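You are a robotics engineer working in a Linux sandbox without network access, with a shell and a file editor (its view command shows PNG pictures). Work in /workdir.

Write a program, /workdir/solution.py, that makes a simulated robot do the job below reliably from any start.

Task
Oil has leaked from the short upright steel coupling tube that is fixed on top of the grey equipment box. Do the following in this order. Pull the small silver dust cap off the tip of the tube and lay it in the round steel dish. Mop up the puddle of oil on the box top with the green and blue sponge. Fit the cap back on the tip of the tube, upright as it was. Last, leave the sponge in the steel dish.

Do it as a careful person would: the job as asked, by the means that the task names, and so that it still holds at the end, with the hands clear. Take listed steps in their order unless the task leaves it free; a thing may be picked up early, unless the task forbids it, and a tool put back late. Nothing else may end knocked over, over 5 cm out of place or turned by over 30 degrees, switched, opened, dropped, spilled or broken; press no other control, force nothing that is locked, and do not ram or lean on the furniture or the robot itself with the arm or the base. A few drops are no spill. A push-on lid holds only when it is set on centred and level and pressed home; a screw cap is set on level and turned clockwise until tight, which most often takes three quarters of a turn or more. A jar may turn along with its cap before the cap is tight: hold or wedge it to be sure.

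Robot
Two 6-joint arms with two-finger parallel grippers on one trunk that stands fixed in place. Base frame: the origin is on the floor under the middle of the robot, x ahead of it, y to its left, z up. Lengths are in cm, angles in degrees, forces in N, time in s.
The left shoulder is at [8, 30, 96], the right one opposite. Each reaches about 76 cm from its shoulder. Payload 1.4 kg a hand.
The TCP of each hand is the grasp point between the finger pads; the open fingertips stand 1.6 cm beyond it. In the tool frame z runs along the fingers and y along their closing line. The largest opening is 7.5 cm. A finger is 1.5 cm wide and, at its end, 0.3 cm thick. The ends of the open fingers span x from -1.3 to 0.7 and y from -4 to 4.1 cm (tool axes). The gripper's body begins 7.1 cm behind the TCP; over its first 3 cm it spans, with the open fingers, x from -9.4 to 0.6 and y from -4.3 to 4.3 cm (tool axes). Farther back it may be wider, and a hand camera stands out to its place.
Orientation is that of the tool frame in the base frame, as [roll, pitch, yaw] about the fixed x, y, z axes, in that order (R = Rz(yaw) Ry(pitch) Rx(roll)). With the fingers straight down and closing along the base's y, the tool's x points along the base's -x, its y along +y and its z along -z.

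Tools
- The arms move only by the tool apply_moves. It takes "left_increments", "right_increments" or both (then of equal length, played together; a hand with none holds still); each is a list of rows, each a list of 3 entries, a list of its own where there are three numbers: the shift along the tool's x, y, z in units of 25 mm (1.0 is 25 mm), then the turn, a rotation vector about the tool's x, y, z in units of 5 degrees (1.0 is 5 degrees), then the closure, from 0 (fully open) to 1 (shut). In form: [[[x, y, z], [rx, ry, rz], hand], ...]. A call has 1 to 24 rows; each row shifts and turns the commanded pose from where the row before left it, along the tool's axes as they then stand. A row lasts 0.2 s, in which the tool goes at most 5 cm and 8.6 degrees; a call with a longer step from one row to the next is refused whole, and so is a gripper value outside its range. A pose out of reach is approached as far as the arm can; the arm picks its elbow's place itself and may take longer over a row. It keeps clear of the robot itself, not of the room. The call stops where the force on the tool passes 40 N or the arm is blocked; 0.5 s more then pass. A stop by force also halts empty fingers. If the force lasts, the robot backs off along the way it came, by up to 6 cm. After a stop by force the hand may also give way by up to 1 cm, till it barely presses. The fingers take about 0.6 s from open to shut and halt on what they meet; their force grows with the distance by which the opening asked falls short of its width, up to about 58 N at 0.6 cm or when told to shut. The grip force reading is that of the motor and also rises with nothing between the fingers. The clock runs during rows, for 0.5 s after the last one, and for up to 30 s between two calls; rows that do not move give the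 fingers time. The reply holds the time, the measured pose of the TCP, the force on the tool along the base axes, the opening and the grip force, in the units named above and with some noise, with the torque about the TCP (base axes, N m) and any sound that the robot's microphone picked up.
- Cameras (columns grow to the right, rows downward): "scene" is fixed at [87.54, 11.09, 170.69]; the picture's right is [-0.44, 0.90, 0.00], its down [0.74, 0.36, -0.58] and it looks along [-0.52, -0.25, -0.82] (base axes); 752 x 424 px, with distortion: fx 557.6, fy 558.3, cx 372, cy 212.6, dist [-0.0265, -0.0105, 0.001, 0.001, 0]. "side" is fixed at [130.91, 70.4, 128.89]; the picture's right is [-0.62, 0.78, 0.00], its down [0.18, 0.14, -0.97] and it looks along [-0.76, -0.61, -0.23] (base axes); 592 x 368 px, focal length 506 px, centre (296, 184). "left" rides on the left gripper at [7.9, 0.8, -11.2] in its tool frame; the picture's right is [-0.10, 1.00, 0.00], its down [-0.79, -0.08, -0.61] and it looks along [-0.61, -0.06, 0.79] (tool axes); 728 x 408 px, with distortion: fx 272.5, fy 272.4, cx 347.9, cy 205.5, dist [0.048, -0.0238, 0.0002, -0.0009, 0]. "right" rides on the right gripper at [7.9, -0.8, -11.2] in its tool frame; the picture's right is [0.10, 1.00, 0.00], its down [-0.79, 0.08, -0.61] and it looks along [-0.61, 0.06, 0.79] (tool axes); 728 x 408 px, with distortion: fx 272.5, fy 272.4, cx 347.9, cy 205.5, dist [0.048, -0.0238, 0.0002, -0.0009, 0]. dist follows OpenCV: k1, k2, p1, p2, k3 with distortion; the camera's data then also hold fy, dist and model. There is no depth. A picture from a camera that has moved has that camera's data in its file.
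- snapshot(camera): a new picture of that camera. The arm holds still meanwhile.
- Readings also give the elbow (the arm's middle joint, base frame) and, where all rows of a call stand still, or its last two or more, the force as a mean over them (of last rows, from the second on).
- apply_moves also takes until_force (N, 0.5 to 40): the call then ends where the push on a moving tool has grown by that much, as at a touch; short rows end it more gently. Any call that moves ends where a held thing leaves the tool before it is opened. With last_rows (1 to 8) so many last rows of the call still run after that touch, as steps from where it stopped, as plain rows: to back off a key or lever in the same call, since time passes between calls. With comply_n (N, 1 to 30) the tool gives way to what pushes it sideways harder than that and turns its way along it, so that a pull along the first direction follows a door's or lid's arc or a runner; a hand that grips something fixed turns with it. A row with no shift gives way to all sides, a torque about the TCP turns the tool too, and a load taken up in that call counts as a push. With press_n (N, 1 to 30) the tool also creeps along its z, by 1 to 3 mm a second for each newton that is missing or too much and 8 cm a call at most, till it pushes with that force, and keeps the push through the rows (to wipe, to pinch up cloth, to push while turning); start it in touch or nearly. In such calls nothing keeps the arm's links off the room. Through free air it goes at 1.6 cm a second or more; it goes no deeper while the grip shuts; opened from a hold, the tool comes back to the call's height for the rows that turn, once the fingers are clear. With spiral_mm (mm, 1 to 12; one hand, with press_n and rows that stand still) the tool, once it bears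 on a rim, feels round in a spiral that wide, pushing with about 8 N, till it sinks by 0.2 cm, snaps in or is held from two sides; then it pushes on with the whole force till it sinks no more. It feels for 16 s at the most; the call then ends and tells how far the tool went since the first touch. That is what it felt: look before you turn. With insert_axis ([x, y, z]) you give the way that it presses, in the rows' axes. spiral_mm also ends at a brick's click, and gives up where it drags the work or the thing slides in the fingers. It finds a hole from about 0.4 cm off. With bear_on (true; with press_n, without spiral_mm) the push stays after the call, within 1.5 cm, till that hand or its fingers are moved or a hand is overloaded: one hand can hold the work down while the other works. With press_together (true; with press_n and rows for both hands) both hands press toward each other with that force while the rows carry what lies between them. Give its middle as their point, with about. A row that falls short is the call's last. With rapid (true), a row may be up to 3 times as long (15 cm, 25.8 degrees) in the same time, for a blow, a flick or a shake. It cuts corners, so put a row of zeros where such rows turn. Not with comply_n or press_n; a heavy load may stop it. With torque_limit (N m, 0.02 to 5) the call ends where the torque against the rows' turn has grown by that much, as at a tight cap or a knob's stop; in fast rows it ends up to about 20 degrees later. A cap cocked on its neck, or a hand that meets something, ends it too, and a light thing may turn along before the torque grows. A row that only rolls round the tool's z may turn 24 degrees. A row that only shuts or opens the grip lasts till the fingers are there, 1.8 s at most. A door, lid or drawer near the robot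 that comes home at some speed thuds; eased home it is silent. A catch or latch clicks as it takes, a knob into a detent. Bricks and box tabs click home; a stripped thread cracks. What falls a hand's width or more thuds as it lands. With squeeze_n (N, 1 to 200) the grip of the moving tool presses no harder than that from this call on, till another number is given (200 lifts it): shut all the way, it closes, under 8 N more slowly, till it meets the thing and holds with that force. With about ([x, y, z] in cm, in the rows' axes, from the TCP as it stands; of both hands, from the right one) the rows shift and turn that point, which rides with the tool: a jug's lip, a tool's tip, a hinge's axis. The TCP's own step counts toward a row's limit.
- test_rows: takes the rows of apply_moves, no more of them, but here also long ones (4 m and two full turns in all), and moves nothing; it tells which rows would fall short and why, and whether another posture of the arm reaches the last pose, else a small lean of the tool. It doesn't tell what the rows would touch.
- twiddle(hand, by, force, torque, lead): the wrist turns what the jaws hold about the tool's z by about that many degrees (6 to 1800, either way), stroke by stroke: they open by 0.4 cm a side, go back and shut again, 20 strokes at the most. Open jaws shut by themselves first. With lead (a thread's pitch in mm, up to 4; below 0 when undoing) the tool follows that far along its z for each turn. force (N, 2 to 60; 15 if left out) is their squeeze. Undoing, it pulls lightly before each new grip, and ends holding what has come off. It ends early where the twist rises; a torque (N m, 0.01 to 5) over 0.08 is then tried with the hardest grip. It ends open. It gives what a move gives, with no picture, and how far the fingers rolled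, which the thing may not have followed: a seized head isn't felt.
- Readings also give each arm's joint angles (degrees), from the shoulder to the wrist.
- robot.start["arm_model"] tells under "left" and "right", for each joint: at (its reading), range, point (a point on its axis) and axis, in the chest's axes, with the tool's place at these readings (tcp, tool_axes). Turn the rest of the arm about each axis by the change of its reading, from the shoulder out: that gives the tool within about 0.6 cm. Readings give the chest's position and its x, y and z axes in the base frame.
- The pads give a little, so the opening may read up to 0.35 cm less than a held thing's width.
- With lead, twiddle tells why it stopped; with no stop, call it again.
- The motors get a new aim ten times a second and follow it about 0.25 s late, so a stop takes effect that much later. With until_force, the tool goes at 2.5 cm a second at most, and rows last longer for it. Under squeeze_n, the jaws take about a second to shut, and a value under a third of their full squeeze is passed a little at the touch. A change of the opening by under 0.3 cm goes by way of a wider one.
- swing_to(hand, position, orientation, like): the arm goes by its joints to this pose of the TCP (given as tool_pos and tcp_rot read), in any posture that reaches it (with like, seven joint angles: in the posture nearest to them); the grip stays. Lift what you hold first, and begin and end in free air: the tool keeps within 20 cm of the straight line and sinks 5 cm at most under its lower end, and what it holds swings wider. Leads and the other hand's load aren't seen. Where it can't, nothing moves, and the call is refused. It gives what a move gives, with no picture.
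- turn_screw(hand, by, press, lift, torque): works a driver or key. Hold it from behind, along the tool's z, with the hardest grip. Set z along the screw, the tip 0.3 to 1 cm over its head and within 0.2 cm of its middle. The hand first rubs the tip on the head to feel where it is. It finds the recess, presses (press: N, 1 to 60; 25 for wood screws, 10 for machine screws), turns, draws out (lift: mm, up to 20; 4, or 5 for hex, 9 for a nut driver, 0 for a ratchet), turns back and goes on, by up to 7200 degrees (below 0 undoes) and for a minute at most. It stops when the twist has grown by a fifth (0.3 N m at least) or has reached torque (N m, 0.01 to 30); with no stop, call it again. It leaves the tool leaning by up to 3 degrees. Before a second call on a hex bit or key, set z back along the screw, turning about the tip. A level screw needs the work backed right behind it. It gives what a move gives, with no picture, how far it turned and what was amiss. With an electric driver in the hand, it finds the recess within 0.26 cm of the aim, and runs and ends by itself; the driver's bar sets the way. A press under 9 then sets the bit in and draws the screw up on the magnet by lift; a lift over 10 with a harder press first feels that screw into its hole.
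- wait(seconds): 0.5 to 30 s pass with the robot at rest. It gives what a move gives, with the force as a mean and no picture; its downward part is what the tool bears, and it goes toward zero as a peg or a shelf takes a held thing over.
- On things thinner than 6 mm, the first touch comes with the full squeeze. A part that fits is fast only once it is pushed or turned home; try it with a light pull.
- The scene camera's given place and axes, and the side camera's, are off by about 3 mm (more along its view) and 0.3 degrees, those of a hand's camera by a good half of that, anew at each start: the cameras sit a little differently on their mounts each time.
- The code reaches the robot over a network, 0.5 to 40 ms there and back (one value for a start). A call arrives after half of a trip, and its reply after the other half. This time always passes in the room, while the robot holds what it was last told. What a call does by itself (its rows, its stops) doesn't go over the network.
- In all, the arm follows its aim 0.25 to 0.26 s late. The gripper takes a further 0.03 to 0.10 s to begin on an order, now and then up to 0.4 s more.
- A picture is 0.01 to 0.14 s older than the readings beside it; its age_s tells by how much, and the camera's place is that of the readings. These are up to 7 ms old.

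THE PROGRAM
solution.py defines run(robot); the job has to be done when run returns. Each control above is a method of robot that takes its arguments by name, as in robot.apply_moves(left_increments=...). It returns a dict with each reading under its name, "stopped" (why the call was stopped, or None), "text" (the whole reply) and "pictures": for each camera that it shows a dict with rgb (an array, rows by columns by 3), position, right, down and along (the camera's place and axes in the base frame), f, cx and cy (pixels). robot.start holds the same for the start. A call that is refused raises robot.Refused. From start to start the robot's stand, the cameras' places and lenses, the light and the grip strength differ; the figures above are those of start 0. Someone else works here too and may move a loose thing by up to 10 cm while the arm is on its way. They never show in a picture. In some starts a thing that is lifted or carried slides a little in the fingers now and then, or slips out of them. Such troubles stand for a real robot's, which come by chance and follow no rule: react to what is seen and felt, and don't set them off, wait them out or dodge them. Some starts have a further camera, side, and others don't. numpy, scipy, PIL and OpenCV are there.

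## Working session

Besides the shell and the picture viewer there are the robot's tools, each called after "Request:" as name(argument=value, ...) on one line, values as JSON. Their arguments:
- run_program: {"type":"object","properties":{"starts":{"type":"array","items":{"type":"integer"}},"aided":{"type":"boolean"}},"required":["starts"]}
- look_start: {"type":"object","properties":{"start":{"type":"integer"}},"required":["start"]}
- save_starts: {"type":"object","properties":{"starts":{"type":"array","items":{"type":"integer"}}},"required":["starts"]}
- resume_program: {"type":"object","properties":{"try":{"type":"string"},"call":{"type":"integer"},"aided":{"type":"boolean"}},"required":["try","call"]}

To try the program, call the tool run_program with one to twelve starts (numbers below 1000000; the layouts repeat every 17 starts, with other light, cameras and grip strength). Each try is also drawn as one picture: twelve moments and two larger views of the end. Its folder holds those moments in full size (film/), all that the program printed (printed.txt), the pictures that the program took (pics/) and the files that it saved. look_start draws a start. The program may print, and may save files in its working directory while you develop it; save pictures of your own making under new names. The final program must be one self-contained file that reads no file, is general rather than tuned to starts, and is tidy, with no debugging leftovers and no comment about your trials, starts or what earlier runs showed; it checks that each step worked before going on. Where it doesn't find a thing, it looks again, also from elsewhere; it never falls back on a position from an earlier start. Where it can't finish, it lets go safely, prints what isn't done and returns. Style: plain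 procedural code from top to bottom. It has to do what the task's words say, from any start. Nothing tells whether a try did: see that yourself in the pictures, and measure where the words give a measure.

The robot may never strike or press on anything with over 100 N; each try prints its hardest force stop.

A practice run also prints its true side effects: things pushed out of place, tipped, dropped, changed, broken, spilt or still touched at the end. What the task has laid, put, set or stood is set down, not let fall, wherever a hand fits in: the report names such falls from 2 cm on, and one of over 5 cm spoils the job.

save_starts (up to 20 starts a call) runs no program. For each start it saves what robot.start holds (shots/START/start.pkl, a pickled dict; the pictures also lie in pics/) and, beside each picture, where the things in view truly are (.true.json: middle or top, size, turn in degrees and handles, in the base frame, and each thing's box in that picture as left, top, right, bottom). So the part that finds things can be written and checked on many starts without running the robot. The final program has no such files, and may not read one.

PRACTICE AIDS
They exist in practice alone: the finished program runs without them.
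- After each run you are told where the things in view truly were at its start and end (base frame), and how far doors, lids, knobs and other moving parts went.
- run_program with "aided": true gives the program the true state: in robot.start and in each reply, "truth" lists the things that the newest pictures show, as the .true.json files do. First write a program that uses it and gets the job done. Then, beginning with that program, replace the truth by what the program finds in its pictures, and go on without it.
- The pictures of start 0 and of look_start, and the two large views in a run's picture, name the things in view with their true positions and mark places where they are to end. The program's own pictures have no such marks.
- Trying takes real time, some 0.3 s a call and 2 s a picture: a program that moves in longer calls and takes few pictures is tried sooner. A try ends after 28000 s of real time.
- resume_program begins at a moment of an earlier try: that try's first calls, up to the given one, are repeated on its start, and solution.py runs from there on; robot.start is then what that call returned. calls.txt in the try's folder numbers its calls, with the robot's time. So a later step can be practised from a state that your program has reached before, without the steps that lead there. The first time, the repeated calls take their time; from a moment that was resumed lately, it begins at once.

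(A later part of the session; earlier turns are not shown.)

View /workdir/tmp/sheet0.png

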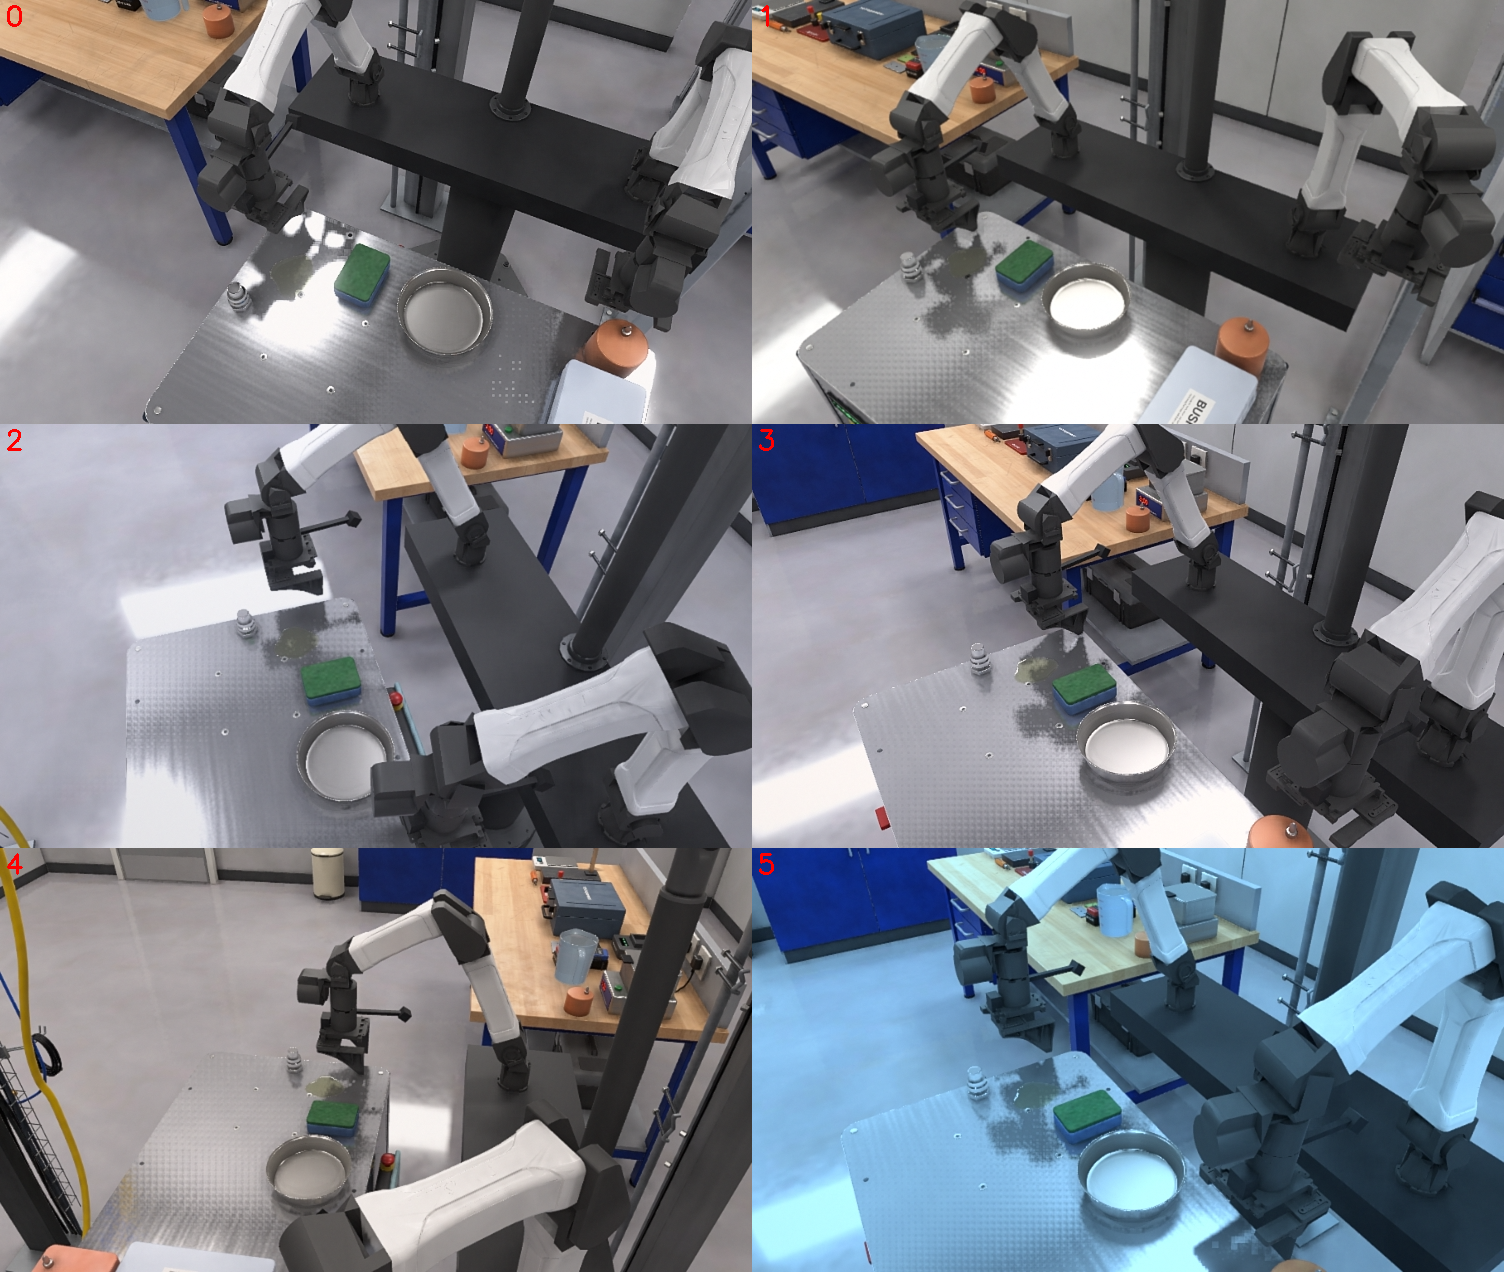

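View /workdir/tmp/sheet1.png

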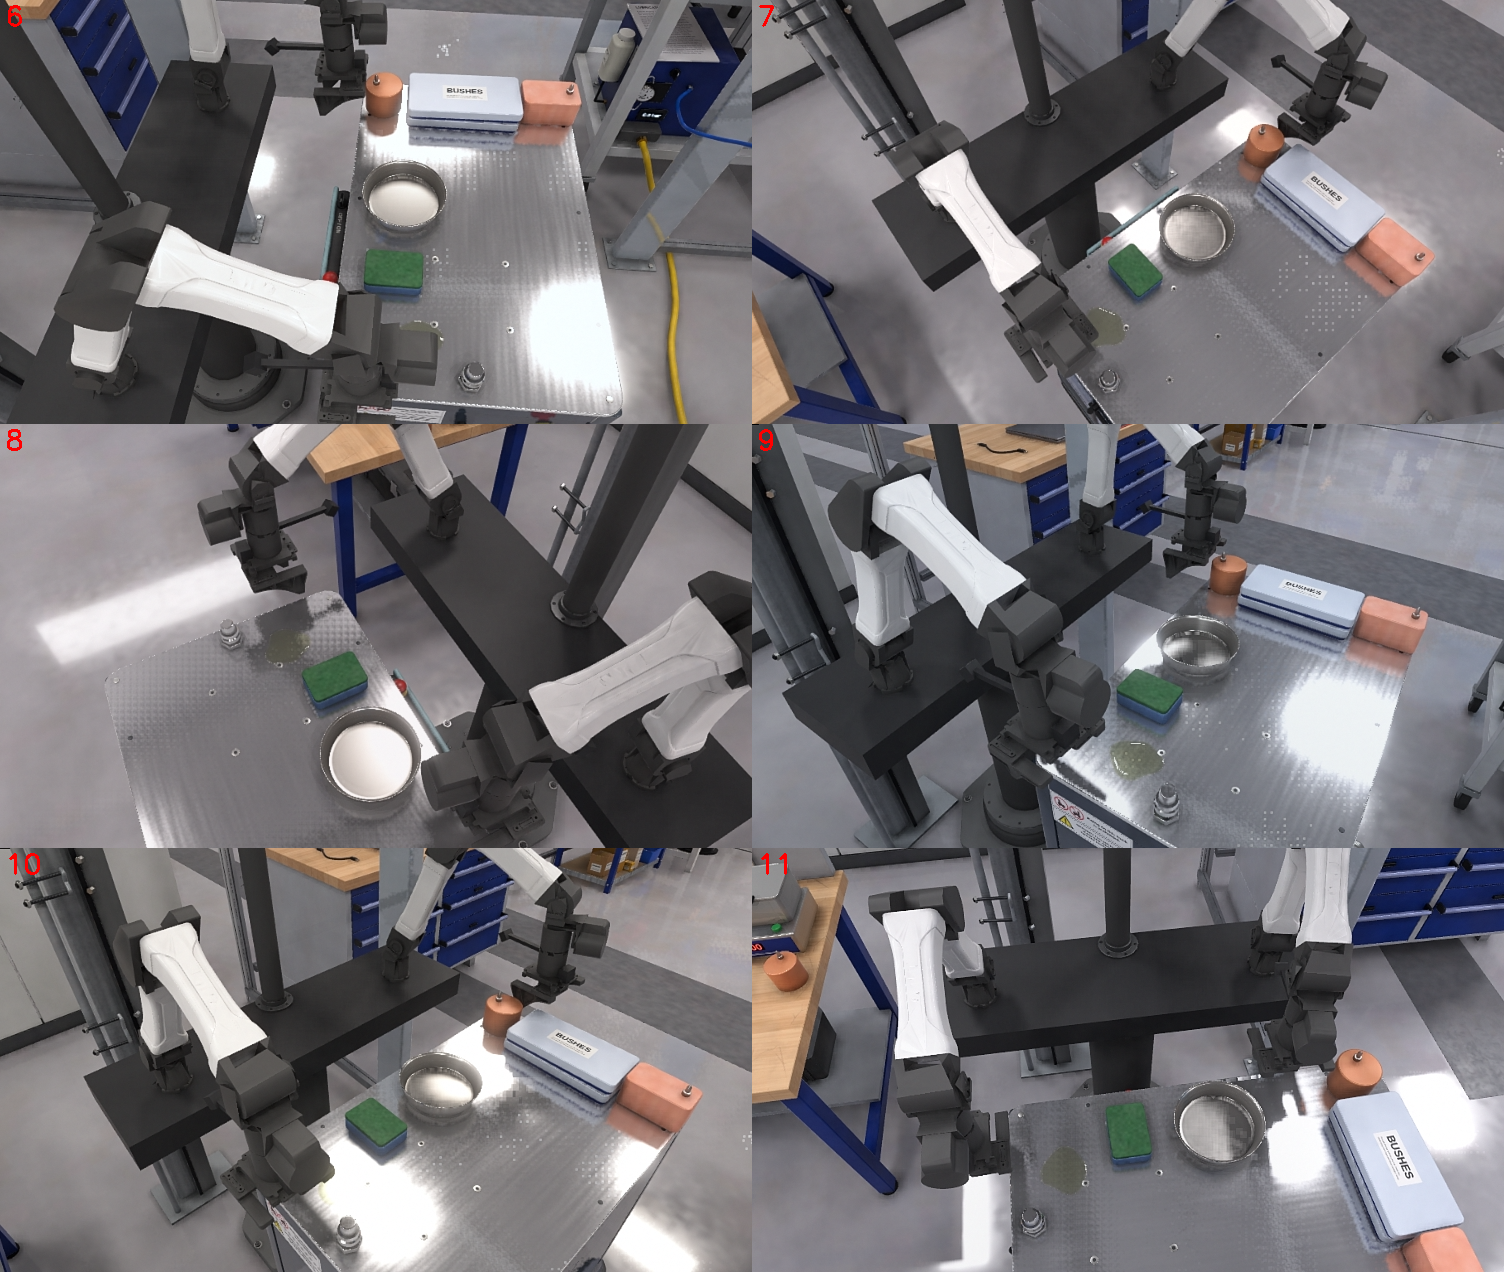

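View /workdir/tmp/sheet2.png

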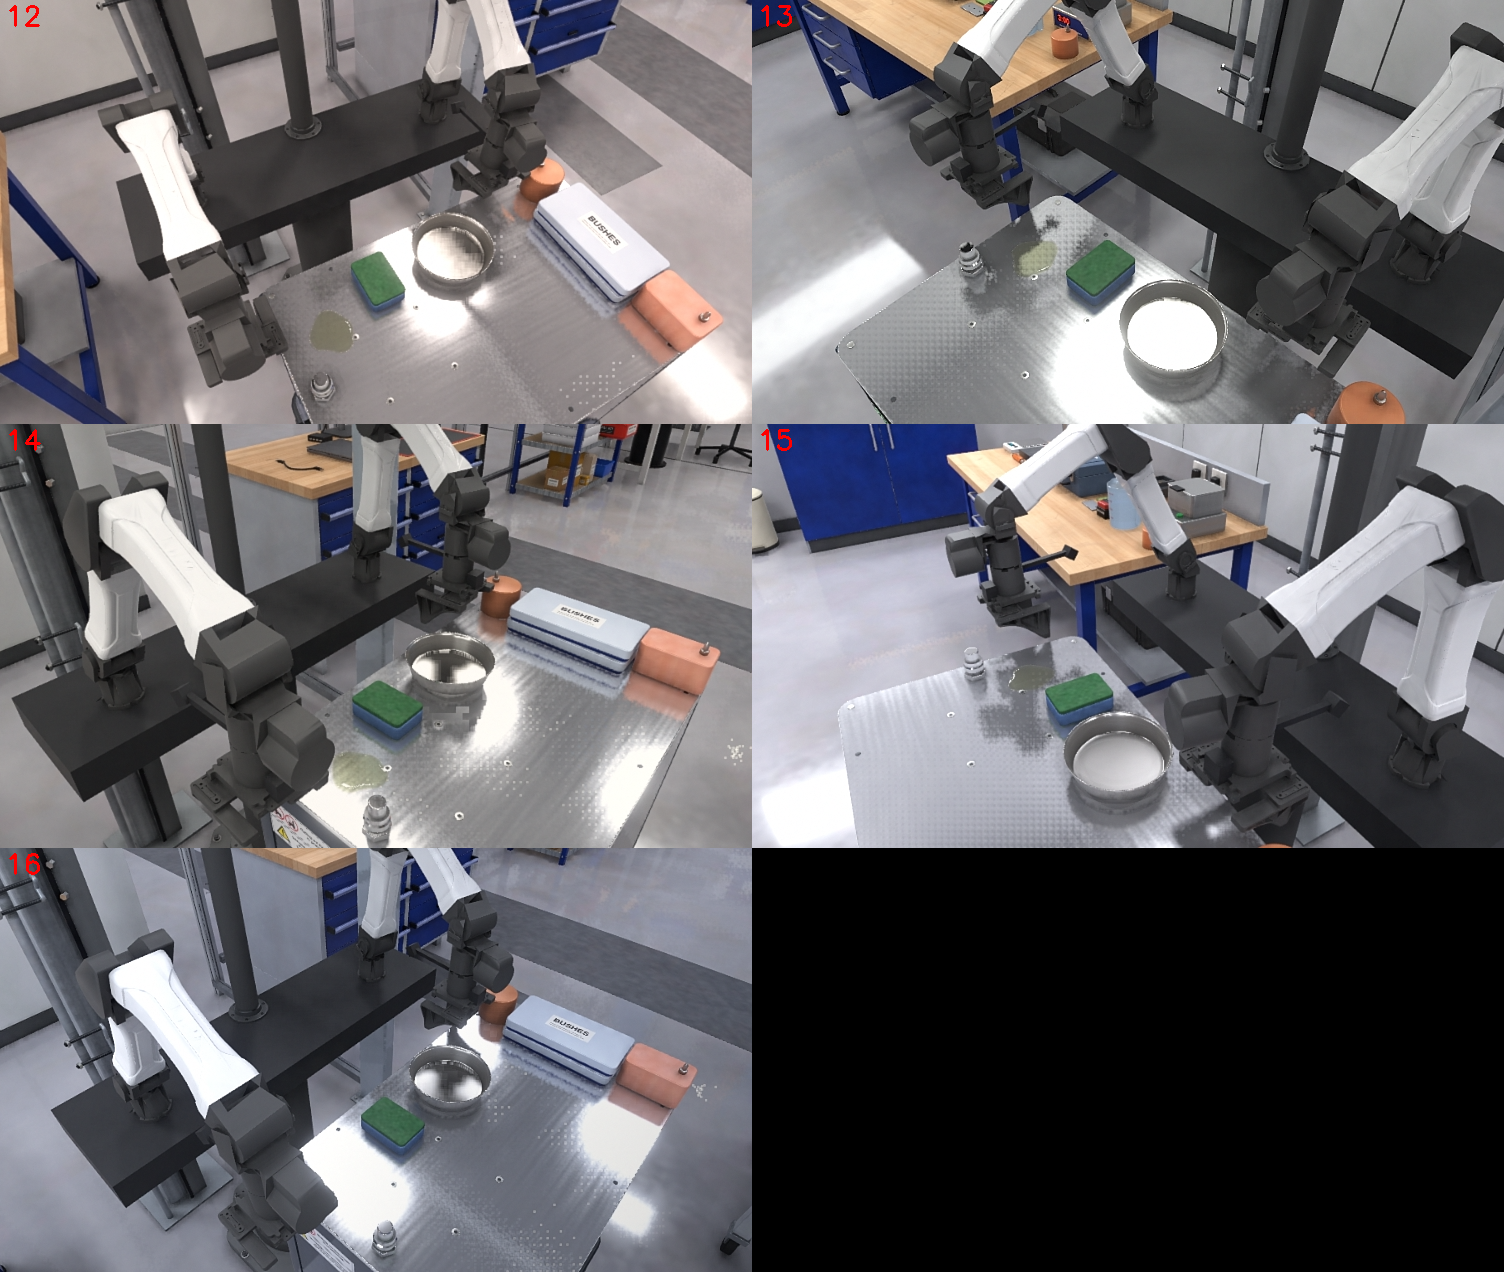

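```bash
cd /workdir; cat > tmp/lay.py <<'E'
import pickle,cv2,numpy as np,json,sys
for i in map(int,sys.argv[1:]):
    s=pickle.load(open(f'shots/{i}/start.pkl','rb'))
    T={}
    for c in s['pictures']:
        t=json.load(open(f'shots/{i}/pics/000_{c}.true.json'))
        for o in t['things']:
            T[o['name']]=o
    print(i,'side' in s['pictures'],s['pictures']['scene']['position'],s['left_tool_pos'],s['right_tool_pos'],[(T[n]['centre'],T[n].get('yaw')) if n in T else None for n in('coupling dust cap','sponge','steel parts dish')])
E
python3 tmp/lay.py $(seq 0 16)
```

```text
0 True [ 87.54  11.09 170.69] [30.58, 29.85, 88.66] [39.88, -30.05, 88.58] [([60.0, -26.5, 90.9], 0.0), ([47.4, -10.0, 88.2], None), ([48.4, 5.0, 88.7], 0.0)]
1 True [ 92.18  45.63 160.86] [23.75, 46.31, 103.45] [39.78, -29.91, 88.56] [([55.0, -26.5, 90.9], 0.0), ([42.4, -10.0, 88.2], None), ([43.4, 5.0, 88.7], 0.0)]
2 True [ 48.97  44.65 164.59] [29.76, 24.43, 88.54] [39.86, -30.28, 88.55] [([55.0, -21.5, 90.9], 0.0), ([42.4, -5.0, 88.2], None), ([43.4, 10.0, 88.7], 0.0)]
3 True [ 79.99  54.09 151.93] [30.47, 30.22, 88.89] [39.85, -29.96, 88.57] [([60.0, -26.5, 90.9], 0.0), ([47.4, -10.0, 88.2], None), ([48.4, 5.0, 88.7], 0.0)]
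4 True [ 21.89  69.15 164.57] [23.69, 46.35, 103.45] [39.75, -30.06, 88.57] [([55.0, -26.5, 90.9], 0.0), ([42.4, -10.0, 88.2], None), ([43.4, 5.0, 88.7], 0.0)]
5 True [ 70.65  53.54 145.54] [29.76, 24.61, 88.68] [39.49, -30.04, 88.52] [([55.0, -21.5, 90.9], 0.0), ([42.4, -5.0, 88.2], None), ([43.4, 10.0, 88.7], 0.0)]
6 True [ 47.64 -53.04 165.64] [30.3, 30.03, 88.94] [39.74, -30.08, 88.57] [([60.0, -26.5, 90.9], 0.0), ([47.4, -10.0, 88.2], None), ([48.4, 5.0, 88.7], 0.0)]
7 True [ 68.96 -33.51 173.47] [37.65, 40.91, 88.97] [39.81, -29.96, 88.6] [([55.0, -26.5, 90.9], 0.0), ([42.4, -10.0, 88.2], None), ([43.4, 5.0, 88.7], 0.0)]
8 True [ 58.46  39.8  165.57] [29.58, 24.68, 88.72] [39.75, -29.87, 88.54] [([55.0, -21.5, 90.9], 0.0), ([42.4, -5.0, 88.2], None), ([43.4, 10.0, 88.7], 0.0)]
9 True [ 76.12 -60.79 146.  ] [30.52, 30.26, 88.63] [39.47, -29.96, 88.6] [([60.0, -26.5, 90.9], 0.0), ([47.4, -10.0, 88.2], None), ([48.4, 5.0, 88.7], 0.0)]
10 True [ 84.02 -48.11 151.48] [37.69, 40.86, 89.56] [39.9, -30.09, 88.6] [([55.0, -26.5, 90.9], 0.0), ([42.4, -10.0, 88.2], None), ([43.4, 5.0, 88.7], 0.0)]
11 True [ 80.84 -11.81 167.55] [29.88, 24.47, 88.67] [39.86, -29.78, 88.55] [([55.0, -21.5, 90.9], 0.0), ([42.4, -5.0, 88.2], None), ([43.4, 10.0, 88.7], 0.0)]
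12 True [ 81.62 -26.9  163.14] [29.74, 24.36, 88.52] [39.93, -30.31, 88.55] [([55.0, -21.5, 90.9], 0.0), ([42.4, -5.0, 88.2], None), ([43.4, 10.0, 88.7], 0.0)]
13 True [ 80.71  34.99 155.84] [29.85, 24.39, 88.67] [39.8, -29.96, 88.53] [([55.0, -21.5, 90.9], 0.0), ([42.4, -5.0, 88.2], None), ([43.4, 10.0, 88.7], 0.0)]
14 True [ 82.32 -53.23 142.2 ] [29.93, 24.37, 88.53] [39.97, -30.26, 88.59] [([55.0, -21.5, 90.9], 0.0), ([42.4, -5.0, 88.2], None), ([43.4, 10.0, 88.7], 0.0)]
15 True [ 68.08  56.57 143.35] [29.91, 24.41, 88.63] [39.94, -29.76, 88.54] [([55.0, -21.5, 90.9], 0.0), ([42.4, -5.0, 88.2], None), ([43.4, 10.0, 88.7], 0.0)]
16 True [ 76.24 -47.7  153.96] [30.04, 24.64, 88.63] [39.76, -30.07, 88.53] [([55.0, -21.5, 90.9], 0.0), ([42.4, -5.0, 88.2], None), ([43.4, 10.0, 88.7], 0.0)]
```

```bash
cd /workdir; cat > tmp/z.py <<'E'
import pickle,cv2,numpy as np,json
ims=[]
for i in [0,1,3,5,6,9,10,13,14,15]:
    s=pickle.load(open(f'shots/{i}/start.pkl','rb'))
    t=json.load(open(f'shots/{i}/pics/000_scene.true.json'))
    b=[o for o in t['things'] if o['name']=='coupling dust cap'][0]['box']
    im=cv2.copyMakeBorder(s['pictures']['scene']['rgb'],50,50,50,50,0)
    cx,cy=(b[0]+b[2])//2+50,(b[1]+b[3])//2+60
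    ims.append(cv2.resize(im[cy-30:cy+30,cx-25:cx+25],None,fx=6,fy=6,interpolation=cv2.INTER_CUBIC))
cv2.imwrite('tmp/z.png',np.vstack([np.hstack(ims[:5]),np.hstack(ims[5:])])[:,:,::-1])
E
python3 tmp/z.py
cat > solution.py <<'E'
import numpy as np, pickle
from scipy.spatial.transform import Rotation as Rot
LOG=[]
def pose(r,h='right'):
    return np.array(r[h+'_tool_pos']),Rot.from_euler('xyz',r[h+'_tcp_rot'],degrees=True).as_matrix()
def rows_to(p0,R0,p1,R1,g,step=3.5,ang=7):
    rv=Rot.from_matrix(R0.T@R1).as_rotvec()
    n=int(max(1,np.ceil(np.linalg.norm(p1-p0)/step),np.ceil(np.degrees(np.linalg.norm(rv))/ang)))
    rows=[];R=R0
    for i in range(n):
        rows.append([list(R.T@(p1-p0)/n/2.5),list(np.degrees(rv)/n/5),g])
        R=R@Rot.from_rotvec(rv/n).as_matrix()
    return rows
def down(yaw=0,pitch=0):
    return Rot.from_euler('z',yaw,degrees=True).as_matrix()@Rot.from_euler('y',pitch,degrees=True).as_matrix()@np.diag([-1.,1,-1])
def run(robot):
    r=robot.start
    print(r.keys())
    cap=np.array([60,-26.5,90.9])
    p,R=pose(r)
    def go(p1,R1,g=0,shot=True):
        nonlocal p,R
        r=robot.apply_moves(right_increments=rows_to(p,R,np.array(p1,float),R1,g))
        p,R=np.array(p1,float),R1
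        print('cmd',p1,'->',r['t'],r['right_tool_pos'],r['right_tcp_rot'],r['right_contact_force'],r['stopped'],list(r['pictures']))
        LOG.append(r)
        if shot and 'right' not in r['pictures']:
            s=robot.snapshot(camera='right'); LOG.append(s); print(s.keys(), s['text'])
        return r
    r=go(p+[0,0,12],down(),shot=False)
    print(r['text'])
    go([55,-15,105],down())
    go([64,-22,100],down())
    go([62,-26.5,97],down())
    go([60,-26.5,94],down())
    go([60,-26.5,91.5],down())
    go([60,-26.5,100],down())
    go([52,5,100],down())
    pickle.dump(LOG,open('log.pkl','wb'))
E
```

```text
(no output)
```

View /workdir/tmp/z.png

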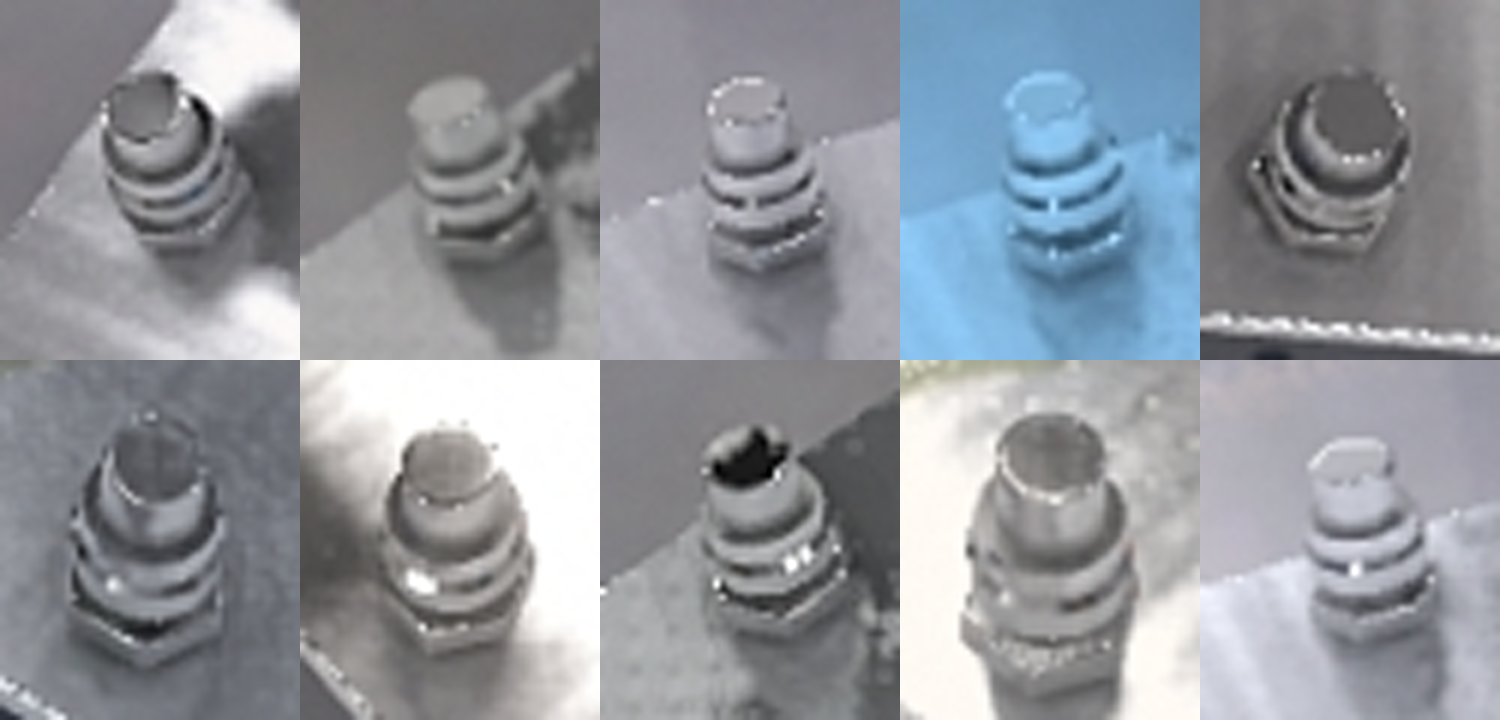

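Request:
run_program(starts=[0], aided=true)

```text
start 0: the program ran to its end; ended at 9 s after 15 calls; force stops 0; side effects: none; picture: runs/002_start0/film.png
truly, at the start (base frame, cm): coupling dust cap middle [60.0, -26.5, 90.9], turned 0.0 degrees; parts dish top [48.4, 5.0, 88.0], turned 0.0 degrees; sponge middle [47.4, -10.0, 88.2]; round locating nest middle [43.0, 31.0, 90.7], turned 0.0 degrees; pendant power switch middle [36.1, 10.0, 79.5], turned to 90.0 degrees (shut 0.0, open 90.0); pendant stop button middle [36.1, -8.0, 80.3], slid to 0.0 (shut 0.0, open 0.5); antenna middle [60.3, -31.7, 70.0], turned to 0.0 degrees (shut 0.0, open 180.0); sealed kit pack middle [59.3, 30.5, 87.9], turned 0.0 degrees; sealed kit pack middle [59.5, 30.5, 90.6], turned 1.0 degrees; steel parts dish middle [48.4, 5.0, 88.7], turned 0.0 degrees; cordless control pendant middle [35.8, 1.0, 67.5], turned -90.0 degrees; blue reset button middle [73.8, -30.6, 68.7], slid to -0.0 (shut 0.0, open 0.3)
truly, at the end (base frame, cm): coupling dust cap middle [60.0, -26.5, 90.9], turned 0.0 degrees; parts dish top [48.4, 5.0, 88.0], turned 0.0 degrees; sponge middle [47.4, -10.0, 88.2]; round locating nest middle [43.0, 31.0, 90.7], turned 0.0 degrees; pendant stop button middle [36.1, -8.0, 80.3], slid to 0.0 (shut 0.0, open 0.5); steel parts dish middle [48.4, 5.0, 88.7], turned 0.0 degrees; pendant power switch middle [36.1, 10.0, 79.5], turned to 90.0 degrees (shut 0.0, open 90.0); sealed kit pack middle [59.3, 30.5, 87.9], turned 0.0 degrees; sealed kit pack middle [59.5, 30.5, 90.6], turned 1.0 degrees; cordless control pendant middle [35.8, 1.0, 67.5], turned -90.0 degrees
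truly, parts that move: pendant power switch turns from 0 (shut) to 90 (open) degrees: 90 at the start, 90 to 90 on the way, 90 at the end; pendant stop button slides from 0 (shut) to 5 (open) mm: 0 at the start, 0 to 0 on the way, 0 at the end; antenna turns from 0 (shut) to 180 (open) degrees: 0 at the start, 0 to 0 on the way, 0 at the end; blue reset button slides from 0 (shut) to 3 (open) mm: -0 at the start, -0 to -0 on the way, -0 at the end; emergency stop button slides from 0 (shut) to 6 (open) mm: 0 at the start, 0 to 0 on the way, 0 at the end
dict_keys(['stopped', 'text', 't', 'left_tool_pos', 'left_tcp_rot', 'left_contact_force', 'left_ft_torque', 'left_finger_gap', 'left_finger_force', 'left_joint angles', 'left_elbow', 'right_tool_pos', 'right_tcp_rot', 'right_contact_force', 'right_ft_torque', 'right_finger_gap', 'right_finger_force', 'right_joint angles', 'right_elbow', 'chest position', 'chest axes', 'truth', 'pictures', 'arm_model'])
cmd [ 39.88 -30.05 100.58] -> 1.4 [39.76, -30.07, 100.65] [179.8, 0.3, -179.9] [-9.6, -1.0, -4.8] None []
t: 1.4
left_tool_pos: [30.58, 29.84, 88.66]
left_tcp_rot: [-179.5, 0.1, 179.7]
left_contact_force: [-0.9, 0.2, -0.3]
left_ft_torque: [0.01, 0.0, -0.01]
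left_finger_gap: 7.5
left_finger_force: 0.0
left_joint angles: [0.1, 7.7, 0.0, 118.0, 54.2, 89.5, -0.2]
left_elbow: [11.71, 30.06, 122.26]
right_tool_pos: [39.76, -30.07, 100.65]
right_tcp_rot: [179.8, 0.3, -179.9]
right_contact_force: [-9.6, -1.0, -4.8]
right_ft_torque: [0.01, -0.07, 0.07]
right_finger_gap: 7.52
right_finger_force: 0.1
right_joint angles: [-0.2, 25.3, 0.0, 67.4, 87.0, 89.8, -0.3]
right_elbow: [19.21, -29.8, 119.62]
right joints allow a turn about the tool's z of: [120.0, -120.0]
chest position: [-0.0, 0.0, 95.98]
chest axes: [[1.0, 0.0, 0.0], [0.0, 1.0, 0.0], [0.0, 0.0, 1.0]]
cmd [55, -15, 105] -> 2.1 [40.39, -29.45, 100.78] [180.0, 0.8, 180.0] [-4.0, -0.6, -3.0] None []
dict_keys(['stopped', 'text', 'taken', 'truth', 'pictures']) taken
cmd [64, -22, 100] -> 3.2 [44.86, -32.82, 98.29] [-179.9, 1.5, 180.0] [-6.2, 1.0, -3.2] None []
dict_keys(['stopped', 'text', 'taken', 'truth', 'pictures']) taken
cmd [62, -26.5, 97] -> 4.1 [42.99, -37.31, 94.62] [-179.9, 0.3, 179.9] [8.5, -0.9, 1.7] None []
dict_keys(['stopped', 'text', 'taken', 'truth', 'pictures']) taken
cmd [60, -26.5, 94] -> 5.1 [41.01, -37.36, 91.59] [-179.9, 0.2, 180.0] [6.5, -0.5, 0.6] None []
dict_keys(['stopped', 'text', 'taken', 'truth', 'pictures']) taken
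cmd [60, -26.5, 91.5] -> 5.8 [41.1, -37.31, 89.63] [-179.7, 1.1, 180.0] [4.7, -1.1, 2.0] None []
dict_keys(['stopped', 'text', 'taken', 'truth', 'pictures']) taken
cmd [60, -26.5, 100] -> 6.9 [40.84, -37.3, 97.26] [-179.9, 0.1, -180.0] [1.2, 0.8, -1.6] None []
dict_keys(['stopped', 'text', 'taken', 'truth', 'pictures']) taken
cmd [52, 5, 100] -> 9.4 [32.82, -5.88, 97.93] [179.5, 1.0, -179.8] [-5.4, -5.8, -4.5] None []
dict_keys(['stopped', 'text', 'taken', 'truth', 'pictures']) taken
```

```bash
cd /workdir; ls -R runs | head -60; cat runs/002_start0/calls.txt; python3 -c "
import pickle
L=pickle.load(open('runs/002_start0/log.pkl','rb'))
print(L[1]['text']); print(L[3]['text'])
print(L[2]['truth'])
"
```

```text
runs:
002_start0

runs/002_start0:
calls.txt
film
film.png
log.pkl
pics
printed.txt
solution.py

runs/002_start0/film:
00_0s.png
01_0s.png
02_0s.png
03_5s.png
04_5s.png
05_5s.png
06_5s.png
07_5s.png
08_5s.png
09_9s.png
10_9s.png
11_9s.png

runs/002_start0/pics:
000_left.json
000_left.png
000_right.json
000_right.png
000_scene.json
000_scene.png
000_side.json
000_side.png
003_right.json
003_right.png
005_right.json
005_right.png
007_right.json
007_right.png
010_right.json
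010_right.png
012_right.json
012_right.png
014_right.json
014_right.png
016_right.json
016_right.png
1 1.4 s apply_moves
2 2.1 s apply_moves
3 2.1 s snapshot
4 3.2 s apply_moves
5 3.2 s snapshot
6 4.1 s apply_moves
7 4.1 s snapshot
8 5.1 s apply_moves
9 5.1 s snapshot
10 5.8 s apply_moves
11 5.8 s snapshot
12 6.9 s apply_moves
13 6.9 s snapshot
14 9.4 s apply_moves
15 9.4 s snapshot
t: 2.1
left_tool_pos: [30.58, 29.84, 88.66]
left_tcp_rot: [-179.5, 0.1, 179.7]
left_contact_force: [0.5, 0.1, -0.1]
left_ft_torque: [0.02, 0.01, 0.0]
left_finger_gap: 7.5
left_finger_force: 0.0
left_joint angles: [0.1, 7.7, 0.0, 118.0, 54.2, 89.5, -0.2]
left_elbow: [11.71, 30.06, 122.26]
right_tool_pos: [40.39, -29.45, 100.78]
right_tcp_rot: [180.0, 0.8, 180.0]
right_contact_force: [-4.0, -0.6, -3.0]
right_ft_torque: [0.06, -0.01, 0.06]
right_finger_gap: 7.52
right_finger_force: 0.1
right_joint angles: [0.8, 26.5, 0.0, 65.3, 87.4, 90.0, 0.8]
right_elbow: [19.73, -29.91, 119.61]
right hand out of reach, approached as far as the arm can: row 1 (row 1: joint 4 at its end (1 is at the shoulder); short by 2.2 cm and 0.0 degrees)
right joints allow a turn about the tool's z of: [120.0, -120.0]
chest position: [-0.0, 0.0, 95.98]
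chest axes: [[1.0, 0.0, 0.0], [0.0, 1.0, 0.0], [0.0, 0.0, 1.0]]
t: 3.2
left_tool_pos: [30.58, 29.84, 88.66]
left_tcp_rot: [-179.5, 0.1, 179.7]
left_contact_force: [-0.2, 0.1, -0.1]
left_ft_torque: [0.0, -0.01, -0.02]
left_finger_gap: 7.5
left_finger_force: 0.1
left_joint angles: [0.1, 7.7, 0.0, 118.0, 54.2, 89.5, -0.2]
left_elbow: [11.71, 30.06, 122.26]
right_tool_pos: [44.86, -32.82, 98.29]
right_tcp_rot: [-179.9, 1.5, 180.0]
right_contact_force: [-6.2, 1.0, -3.2]
right_ft_torque: [0.02, -0.02, -0.03]
right_finger_gap: 7.52
right_finger_force: 0.0
right_joint angles: [-3.7, 37.6, 0.0, 53.6, 87.3, 90.0, -3.7]
right_elbow: [23.97, -31.14, 116.76]
right hand out of reach, approached as far as the arm can: row 3 (row 3: joint 4 at its end (1 is at the shoulder); short by 3.2 cm and 0.0 degrees)
right joints allow a turn about the tool's z of: [120.0, -110.0]
chest position: [-0.0, 0.0, 95.98]
chest axes: [[1.0, 0.0, 0.0], [0.0, 1.0, 0.0], [0.0, 0.0, 1.0]]
[{'name': 'coupling dust cap', 'centre': [60.0, -26.5, 90.9], 'size': [2.3, 2.2, 1.7], 'yaw': 0.0, 'tilt': 0, 'foot_top_z': [90.0, 91.7]}, {'name': 'parts dish', 'top': [48.4, 5.0, 88.0], 'size': [9.4, 9.4], 'yaw': 0.0}, {'name': 'sponge', 'centre': [47.4, -10.0, 88.2], 'corners': [[51.9, -7.0, 86.9], [42.9, -7.0, 86.9], [42.9, -13.0, 86.9], [51.9, -13.0, 89.5]], 'top_z': 89.8}, {'name': 'round locating nest', 'centre': [43.0, 31.0, 90.7], 'size': [7.7, 7.7, 8.3], 'yaw': 0.0, 'tilt': 0, 'foot_top_z': [86.6, 94.9]}, {'name': 'pendant power switch', 'centre': [36.1, 10.0, 79.5], 'handles': [[36.1, 10.0, 80.3]], 'moves': 'turns', 'axis': [0.0, 0.0, -1.0], 'pivot': [36.1, 10.0, 78.5], 'now': 90.0, 'shut_open': [0.0, 90.0]}, {'name': 'sealed kit pack', 'centre': [59.3, 30.5, 87.9], 'size': [22.9, 11.4, 2.6], 'yaw': 0.0, 'tilt':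 0, 'foot_top_z': [86.6, 89.2]}, {'name': 'sealed kit pack', 'centre': [59.5, 30.5, 90.6], 'size': [22.9, 11.4, 2.6], 'yaw': 1.0, 'tilt': 0, 'foot_top_z': [89.2, 91.9]}, {'name': 'pendant stop button', 'centre': [36.1, -8.0, 80.3], 'handles': [[36.1, -8.0, 80.5]], 'moves': 'slides', 'axis': [0.0, 0.0, -1.0], 'now': 0.0, 'shut_open': [0.0, 0.5]}, {'name': 'steel parts dish', 'centre': [48.4, 5.0, 88.7], 'size': [15.0, 14.6, 4.2], 'yaw': 0.0, 'tilt': 0, 'foot_top_z': [86.6, 90.8]}, {'name': 'cordless control pendant', 'centre': [35.8, 1.0, 67.5], 'size': [27.2, 4.0, 22.9], 'yaw': -90.0, 'tilt': 0, 'foot_top_z': [56.1, 79.0]}, {'name': 'antenna', 'centre': [60.3, -31.7, 70.0], 'handles': [[60.6, -31.7, 66.3]], 'moves': 'turns', 'axis': [0.0, 1.0, 0.0], 'pivot': [60.2, -31.7, 75.3], 'now': 0.0, 'shut_open': [0.0, 180.0]}, {'name': 'emergency stop button', 'centre': [73.7, -32.7, 74.9], 'handles': [[73.7, -32.9, 74.9]], 'moves': 'slides', 'axis': [0.0, 1.0, 0.0], 'now': 0.0, 'shut_open': [0.0, 0.6]}]
```

View /workdir/runs/002_start0/film.png

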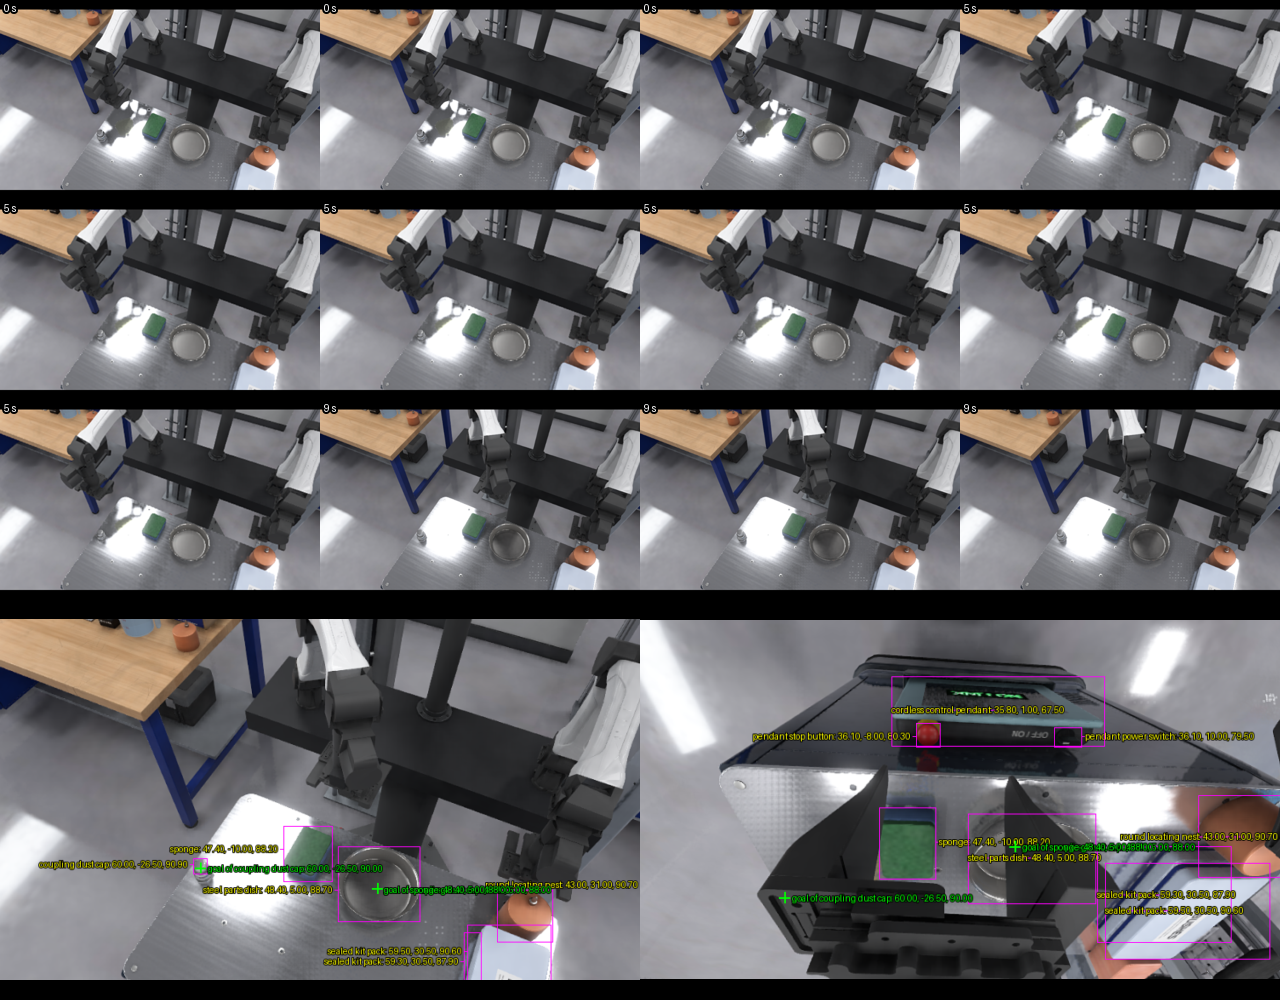

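```bash
cd /workdir; cat > tmp/kin.py <<'E'
import numpy as np, pickle
from scipy.spatial.transform import Rotation as Rot
from scipy.optimize import least_squares
S=pickle.load(open('/workdir/shots/0/start.pkl','rb'))
M=S['arm_model']['right']; CH=np.array(S['chest position'])
J=[0,1,3,4,5,6]
def fk(q,M=M):
    R=np.eye(3);t=np.zeros(3)
    for j,a in zip(J,q):
        Rj=Rot.from_rotvec(np.array(M['axis'][j])*np.radians(a-M['at'][j])).as_matrix()
        pj=np.array(M['point'][j])
        t=t+R@(pj-Rj@pj);R=R@Rj
    return CH+t+R@np.array(M['tcp']),R@np.array(M['tool_axes']).T
def down(yaw=0,tilt=0):
    return Rot.from_euler('z',yaw,degrees=True).as_matrix()@Rot.from_euler('y',-tilt,degrees=True).as_matrix()@np.diag([-1.,1,-1])
def ik(p,R,M=M):
    lo=np.array([M['range'][j][0] for j in J]);hi=np.array([M['range'][j][1] for j in J])
    def f(q):
        a,b=fk(q,M); return np.r_[a-p,20*Rot.from_matrix(R.T@b).as_rotvec()]
    r=least_squares(f,[M['at'][j] for j in J],bounds=(lo,hi))
    return r.x,np.linalg.norm(r.fun)
if __name__=='__main__':
    np.set_printoptions(precision=1,suppress=True)
    print(fk([0.8,26.5,65.3,87.4,90,0.8]), down(0,30))
    for name,p in [('cap',(60,-26.5,91.5)),('cap up',(60,-26.5,97)),('dish',(48.4,5,88.3)),('dish up',(48.4,5,97)),('sponge',(47.4,-10,88.7)),('sponge up',(47.4,-10,96)),('puddle',(51,-21,88.7)),('puddle far',(57,-18,88.7))]:
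        az=np.degrees(np.arctan2(p[1]+30,p[0]-6))
        for yaw in sorted({0,round(az)}):
          for t in (0,10,15,20,25,30,40):
            q,e=ik(np.array(p),down(yaw,t))
            if e<.2: print(name,yaw,t,q,round(e,2))
E
python3 tmp/kin.py
```

```text
(array([ 40.4, -29.5, 100.7]), array([[-1.,  0.,  0.],
       [ 0.,  1.,  0.],
       [-0.,  0., -1.]])) [[-0.9  0.   0.5]
 [ 0.   1.   0. ]
 [-0.5  0.  -0.9]]
cap 0 20 [ 3.8 67.8 13.8 78.2 91.3  3.6] 0.17
cap 0 25 [ 3.9 52.4 44.4 58.3 91.7  3.6] 0.0
cap 0 30 [ 4.  45.1 58.9 46.1 92.   3.5] 0.0
cap 0 40 [ 4.3 35.4 79.2 25.5 92.8  3.3] 0.0
cap 4 20 [ 3.7 67.8 13.8 78.1 89.9 -0.3] 0.16
cap 4 25 [ 3.7 52.4 44.5 58.2 89.9 -0.3] 0.0
cap 4 30 [ 3.7 45.1 59.  46.  89.8 -0.3] 0.0
cap 4 40 [ 3.7 35.3 79.3 25.3 89.8 -0.3] 0.0
cap up 0 30 [ 4.  47.6 41.9 60.6 92.   3.5] 0.0
cap up 0 40 [ 4.3 34.2 68.6 37.3 92.8  3.3] 0.0
cap up 4 30 [ 3.7 47.5 42.1 60.4 89.8 -0.3] 0.0
cap up 4 40 [ 3.7 34.1 68.7 37.2 89.8 -0.3] 0.0
dish 0 25 [ 41.6  62.   33.1  65.8 106.3  38.9] 0.0
dish 0 30 [ 42.7  54.4  48.5  54.1 109.8  38.7] 0.0
dish 0 40 [ 44.9  45.7  67.6  36.  117.   37.4] 0.0
dish 40 20 [39.5 69.  18.8 72.2 89.8 -0.5] 0.0
dish 40 25 [39.5 54.9 47.1 53.  89.8 -0.4] 0.0
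dish 40 30 [39.5 48.1 60.9 41.  89.7 -0.4] 0.0
dish 40 40 [39.5 39.1 80.6 20.3 89.7 -0.4] 0.0
dish up 0 40 [ 44.9  45.9  47.3  56.  117.   37.4] 0.0
dish up 40 30 [39.5 51.9 34.1 64.1 89.7 -0.4] 0.0
dish up 40 40 [39.5 36.5 64.9 38.6 89.7 -0.4] 0.0
sponge 0 0 [23.6 60.8 34.1 85.1 90.  23.6] 0.0
sponge 0 10 [25.  45.8 60.8 64.3 94.2 24.7] 0.0
sponge 0 15 [25.8 40.5 70.  55.9 96.5 25. ] 0.0
sponge 0 20 [26.7 35.9 78.2 48.  98.8 25.2] 0.0
sponge 0 25 [ 27.5  31.8  85.6  40.2 101.3  25.3] 0.0
sponge 0 30 [ 28.5  28.2  92.5  32.4 103.8  25.1] 0.0
sponge 0 40 [ 30.4  22.4 105.   16.7 109.   24.2] 0.0
sponge 26 0 [25.8 63.7 28.6 87.8 90.  -0.2] 0.0
sponge 26 10 [25.8 45.9 60.7 63.4 90.  -0.2] 0.0
sponge 26 15 [25.8 40.  70.9 54.1 89.9 -0.2] 0.0
sponge 26 20 [25.8 35.  79.8 45.2 89.9 -0.2] 0.0
sponge 26 25 [25.8 30.5 87.9 36.6 89.9 -0.2] 0.0
sponge 26 30 [25.8 26.6 95.4 28.  89.9 -0.2] 0.0
sponge 26 40 [ 25.7  20.2 109.   10.9  89.8  -0.2] 0.0
sponge up 0 10 [25.  49.  38.3 83.6 94.2 24.7] 0.0
sponge up 0 15 [25.8 41.2 52.2 73.1 96.5 25. ] 0.0
sponge up 0 20 [26.7 35.2 62.7 64.2 98.8 25.2] 0.0
sponge up 0 25 [ 27.5  30.1  71.6  55.9 101.3  25.3] 0.0
sponge up 0 30 [ 28.5  25.6  79.5  48.  103.8  25.1] 0.0
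sponge up 0 40 [ 30.4  18.1  93.7  32.4 109.   24.2] 0.0
sponge up 26 10 [25.8 49.1 38.2 82.7 90.  -0.2] 0.0
sponge up 26 15 [25.8 40.5 53.4 71.1 89.9 -0.2] 0.0
sponge up 26 20 [25.8 34.  64.7 61.3 89.9 -0.2] 0.0
sponge up 26 25 [25.8 28.5 74.2 52.3 89.9 -0.2] 0.0
sponge up 26 30 [25.8 23.6 82.8 43.6 89.9 -0.2] 0.0
sponge up 26 40 [25.7 15.4 97.9 26.7 89.8 -0.2] 0.0
puddle 0 0 [10.3 62.4 31.  86.6 90.  10.3] 0.0
puddle 0 10 [11.  45.6 61.2 63.4 91.9 10.8] 0.0
puddle 0 15 [11.3 39.9 71.1 54.3 92.9 10.9] 0.0
puddle 0 20 [11.7 35.  79.8 45.6 94.  11. ] 0.0
puddle 0 25 [12.1 30.6 87.7 37.2 95.1 11. ] 0.0
puddle 0 30 [12.5 26.7 95.1 28.8 96.2 10.9] 0.0
puddle 0 40 [ 13.4  20.5 108.4  11.9  98.6  10.4] 0.0
puddle 11 0 [11.3 63.  29.9 87.1 90.   0.3] 0.0
puddle 11 10 [11.3 45.6 61.2 63.2 90.1  0.3] 0.0
puddle 11 15 [11.3 39.8 71.3 53.9 90.1  0.3] 0.0
puddle 11 20 [11.3 34.8 80.1 45.1 90.1  0.3] 0.0
puddle 11 25 [11.3 30.3 88.2 36.5 90.1  0.3] 0.0
puddle 11 30 [11.3 26.4 95.6 28.  90.2  0.3] 0.0
puddle 11 40 [ 11.4  20.  109.2  10.8  90.2   0.3] 0.0
puddle far 0 15 [13.3 65.3 24.6 75.5 93.4 12.8] 0.0
puddle far 0 20 [13.6 53.5 47.8 59.3 94.6 12.8] 0.0
puddle far 0 25 [14.  46.7 60.9 48.  95.9 12.8] 0.0
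puddle far 0 30 [14.5 41.5 71.3 38.  97.2 12.6] 0.0
puddle far 0 40 [15.4 33.8 88.2 19.  99.8 11.9] 0.0
puddle far 13 15 [13.2 64.7 25.7 74.6 90.1  0.2] 0.0
puddle far 13 20 [13.2 53.1 48.6 58.4 90.1  0.2] 0.0
puddle far 13 25 [13.3 46.3 61.8 46.9 90.1  0.2] 0.0
puddle far 13 30 [13.3 41.  72.3 36.7 90.1  0.2] 0.0
puddle far 13 40 [13.3 33.2 89.4 17.4 90.2  0.2] 0.0
```

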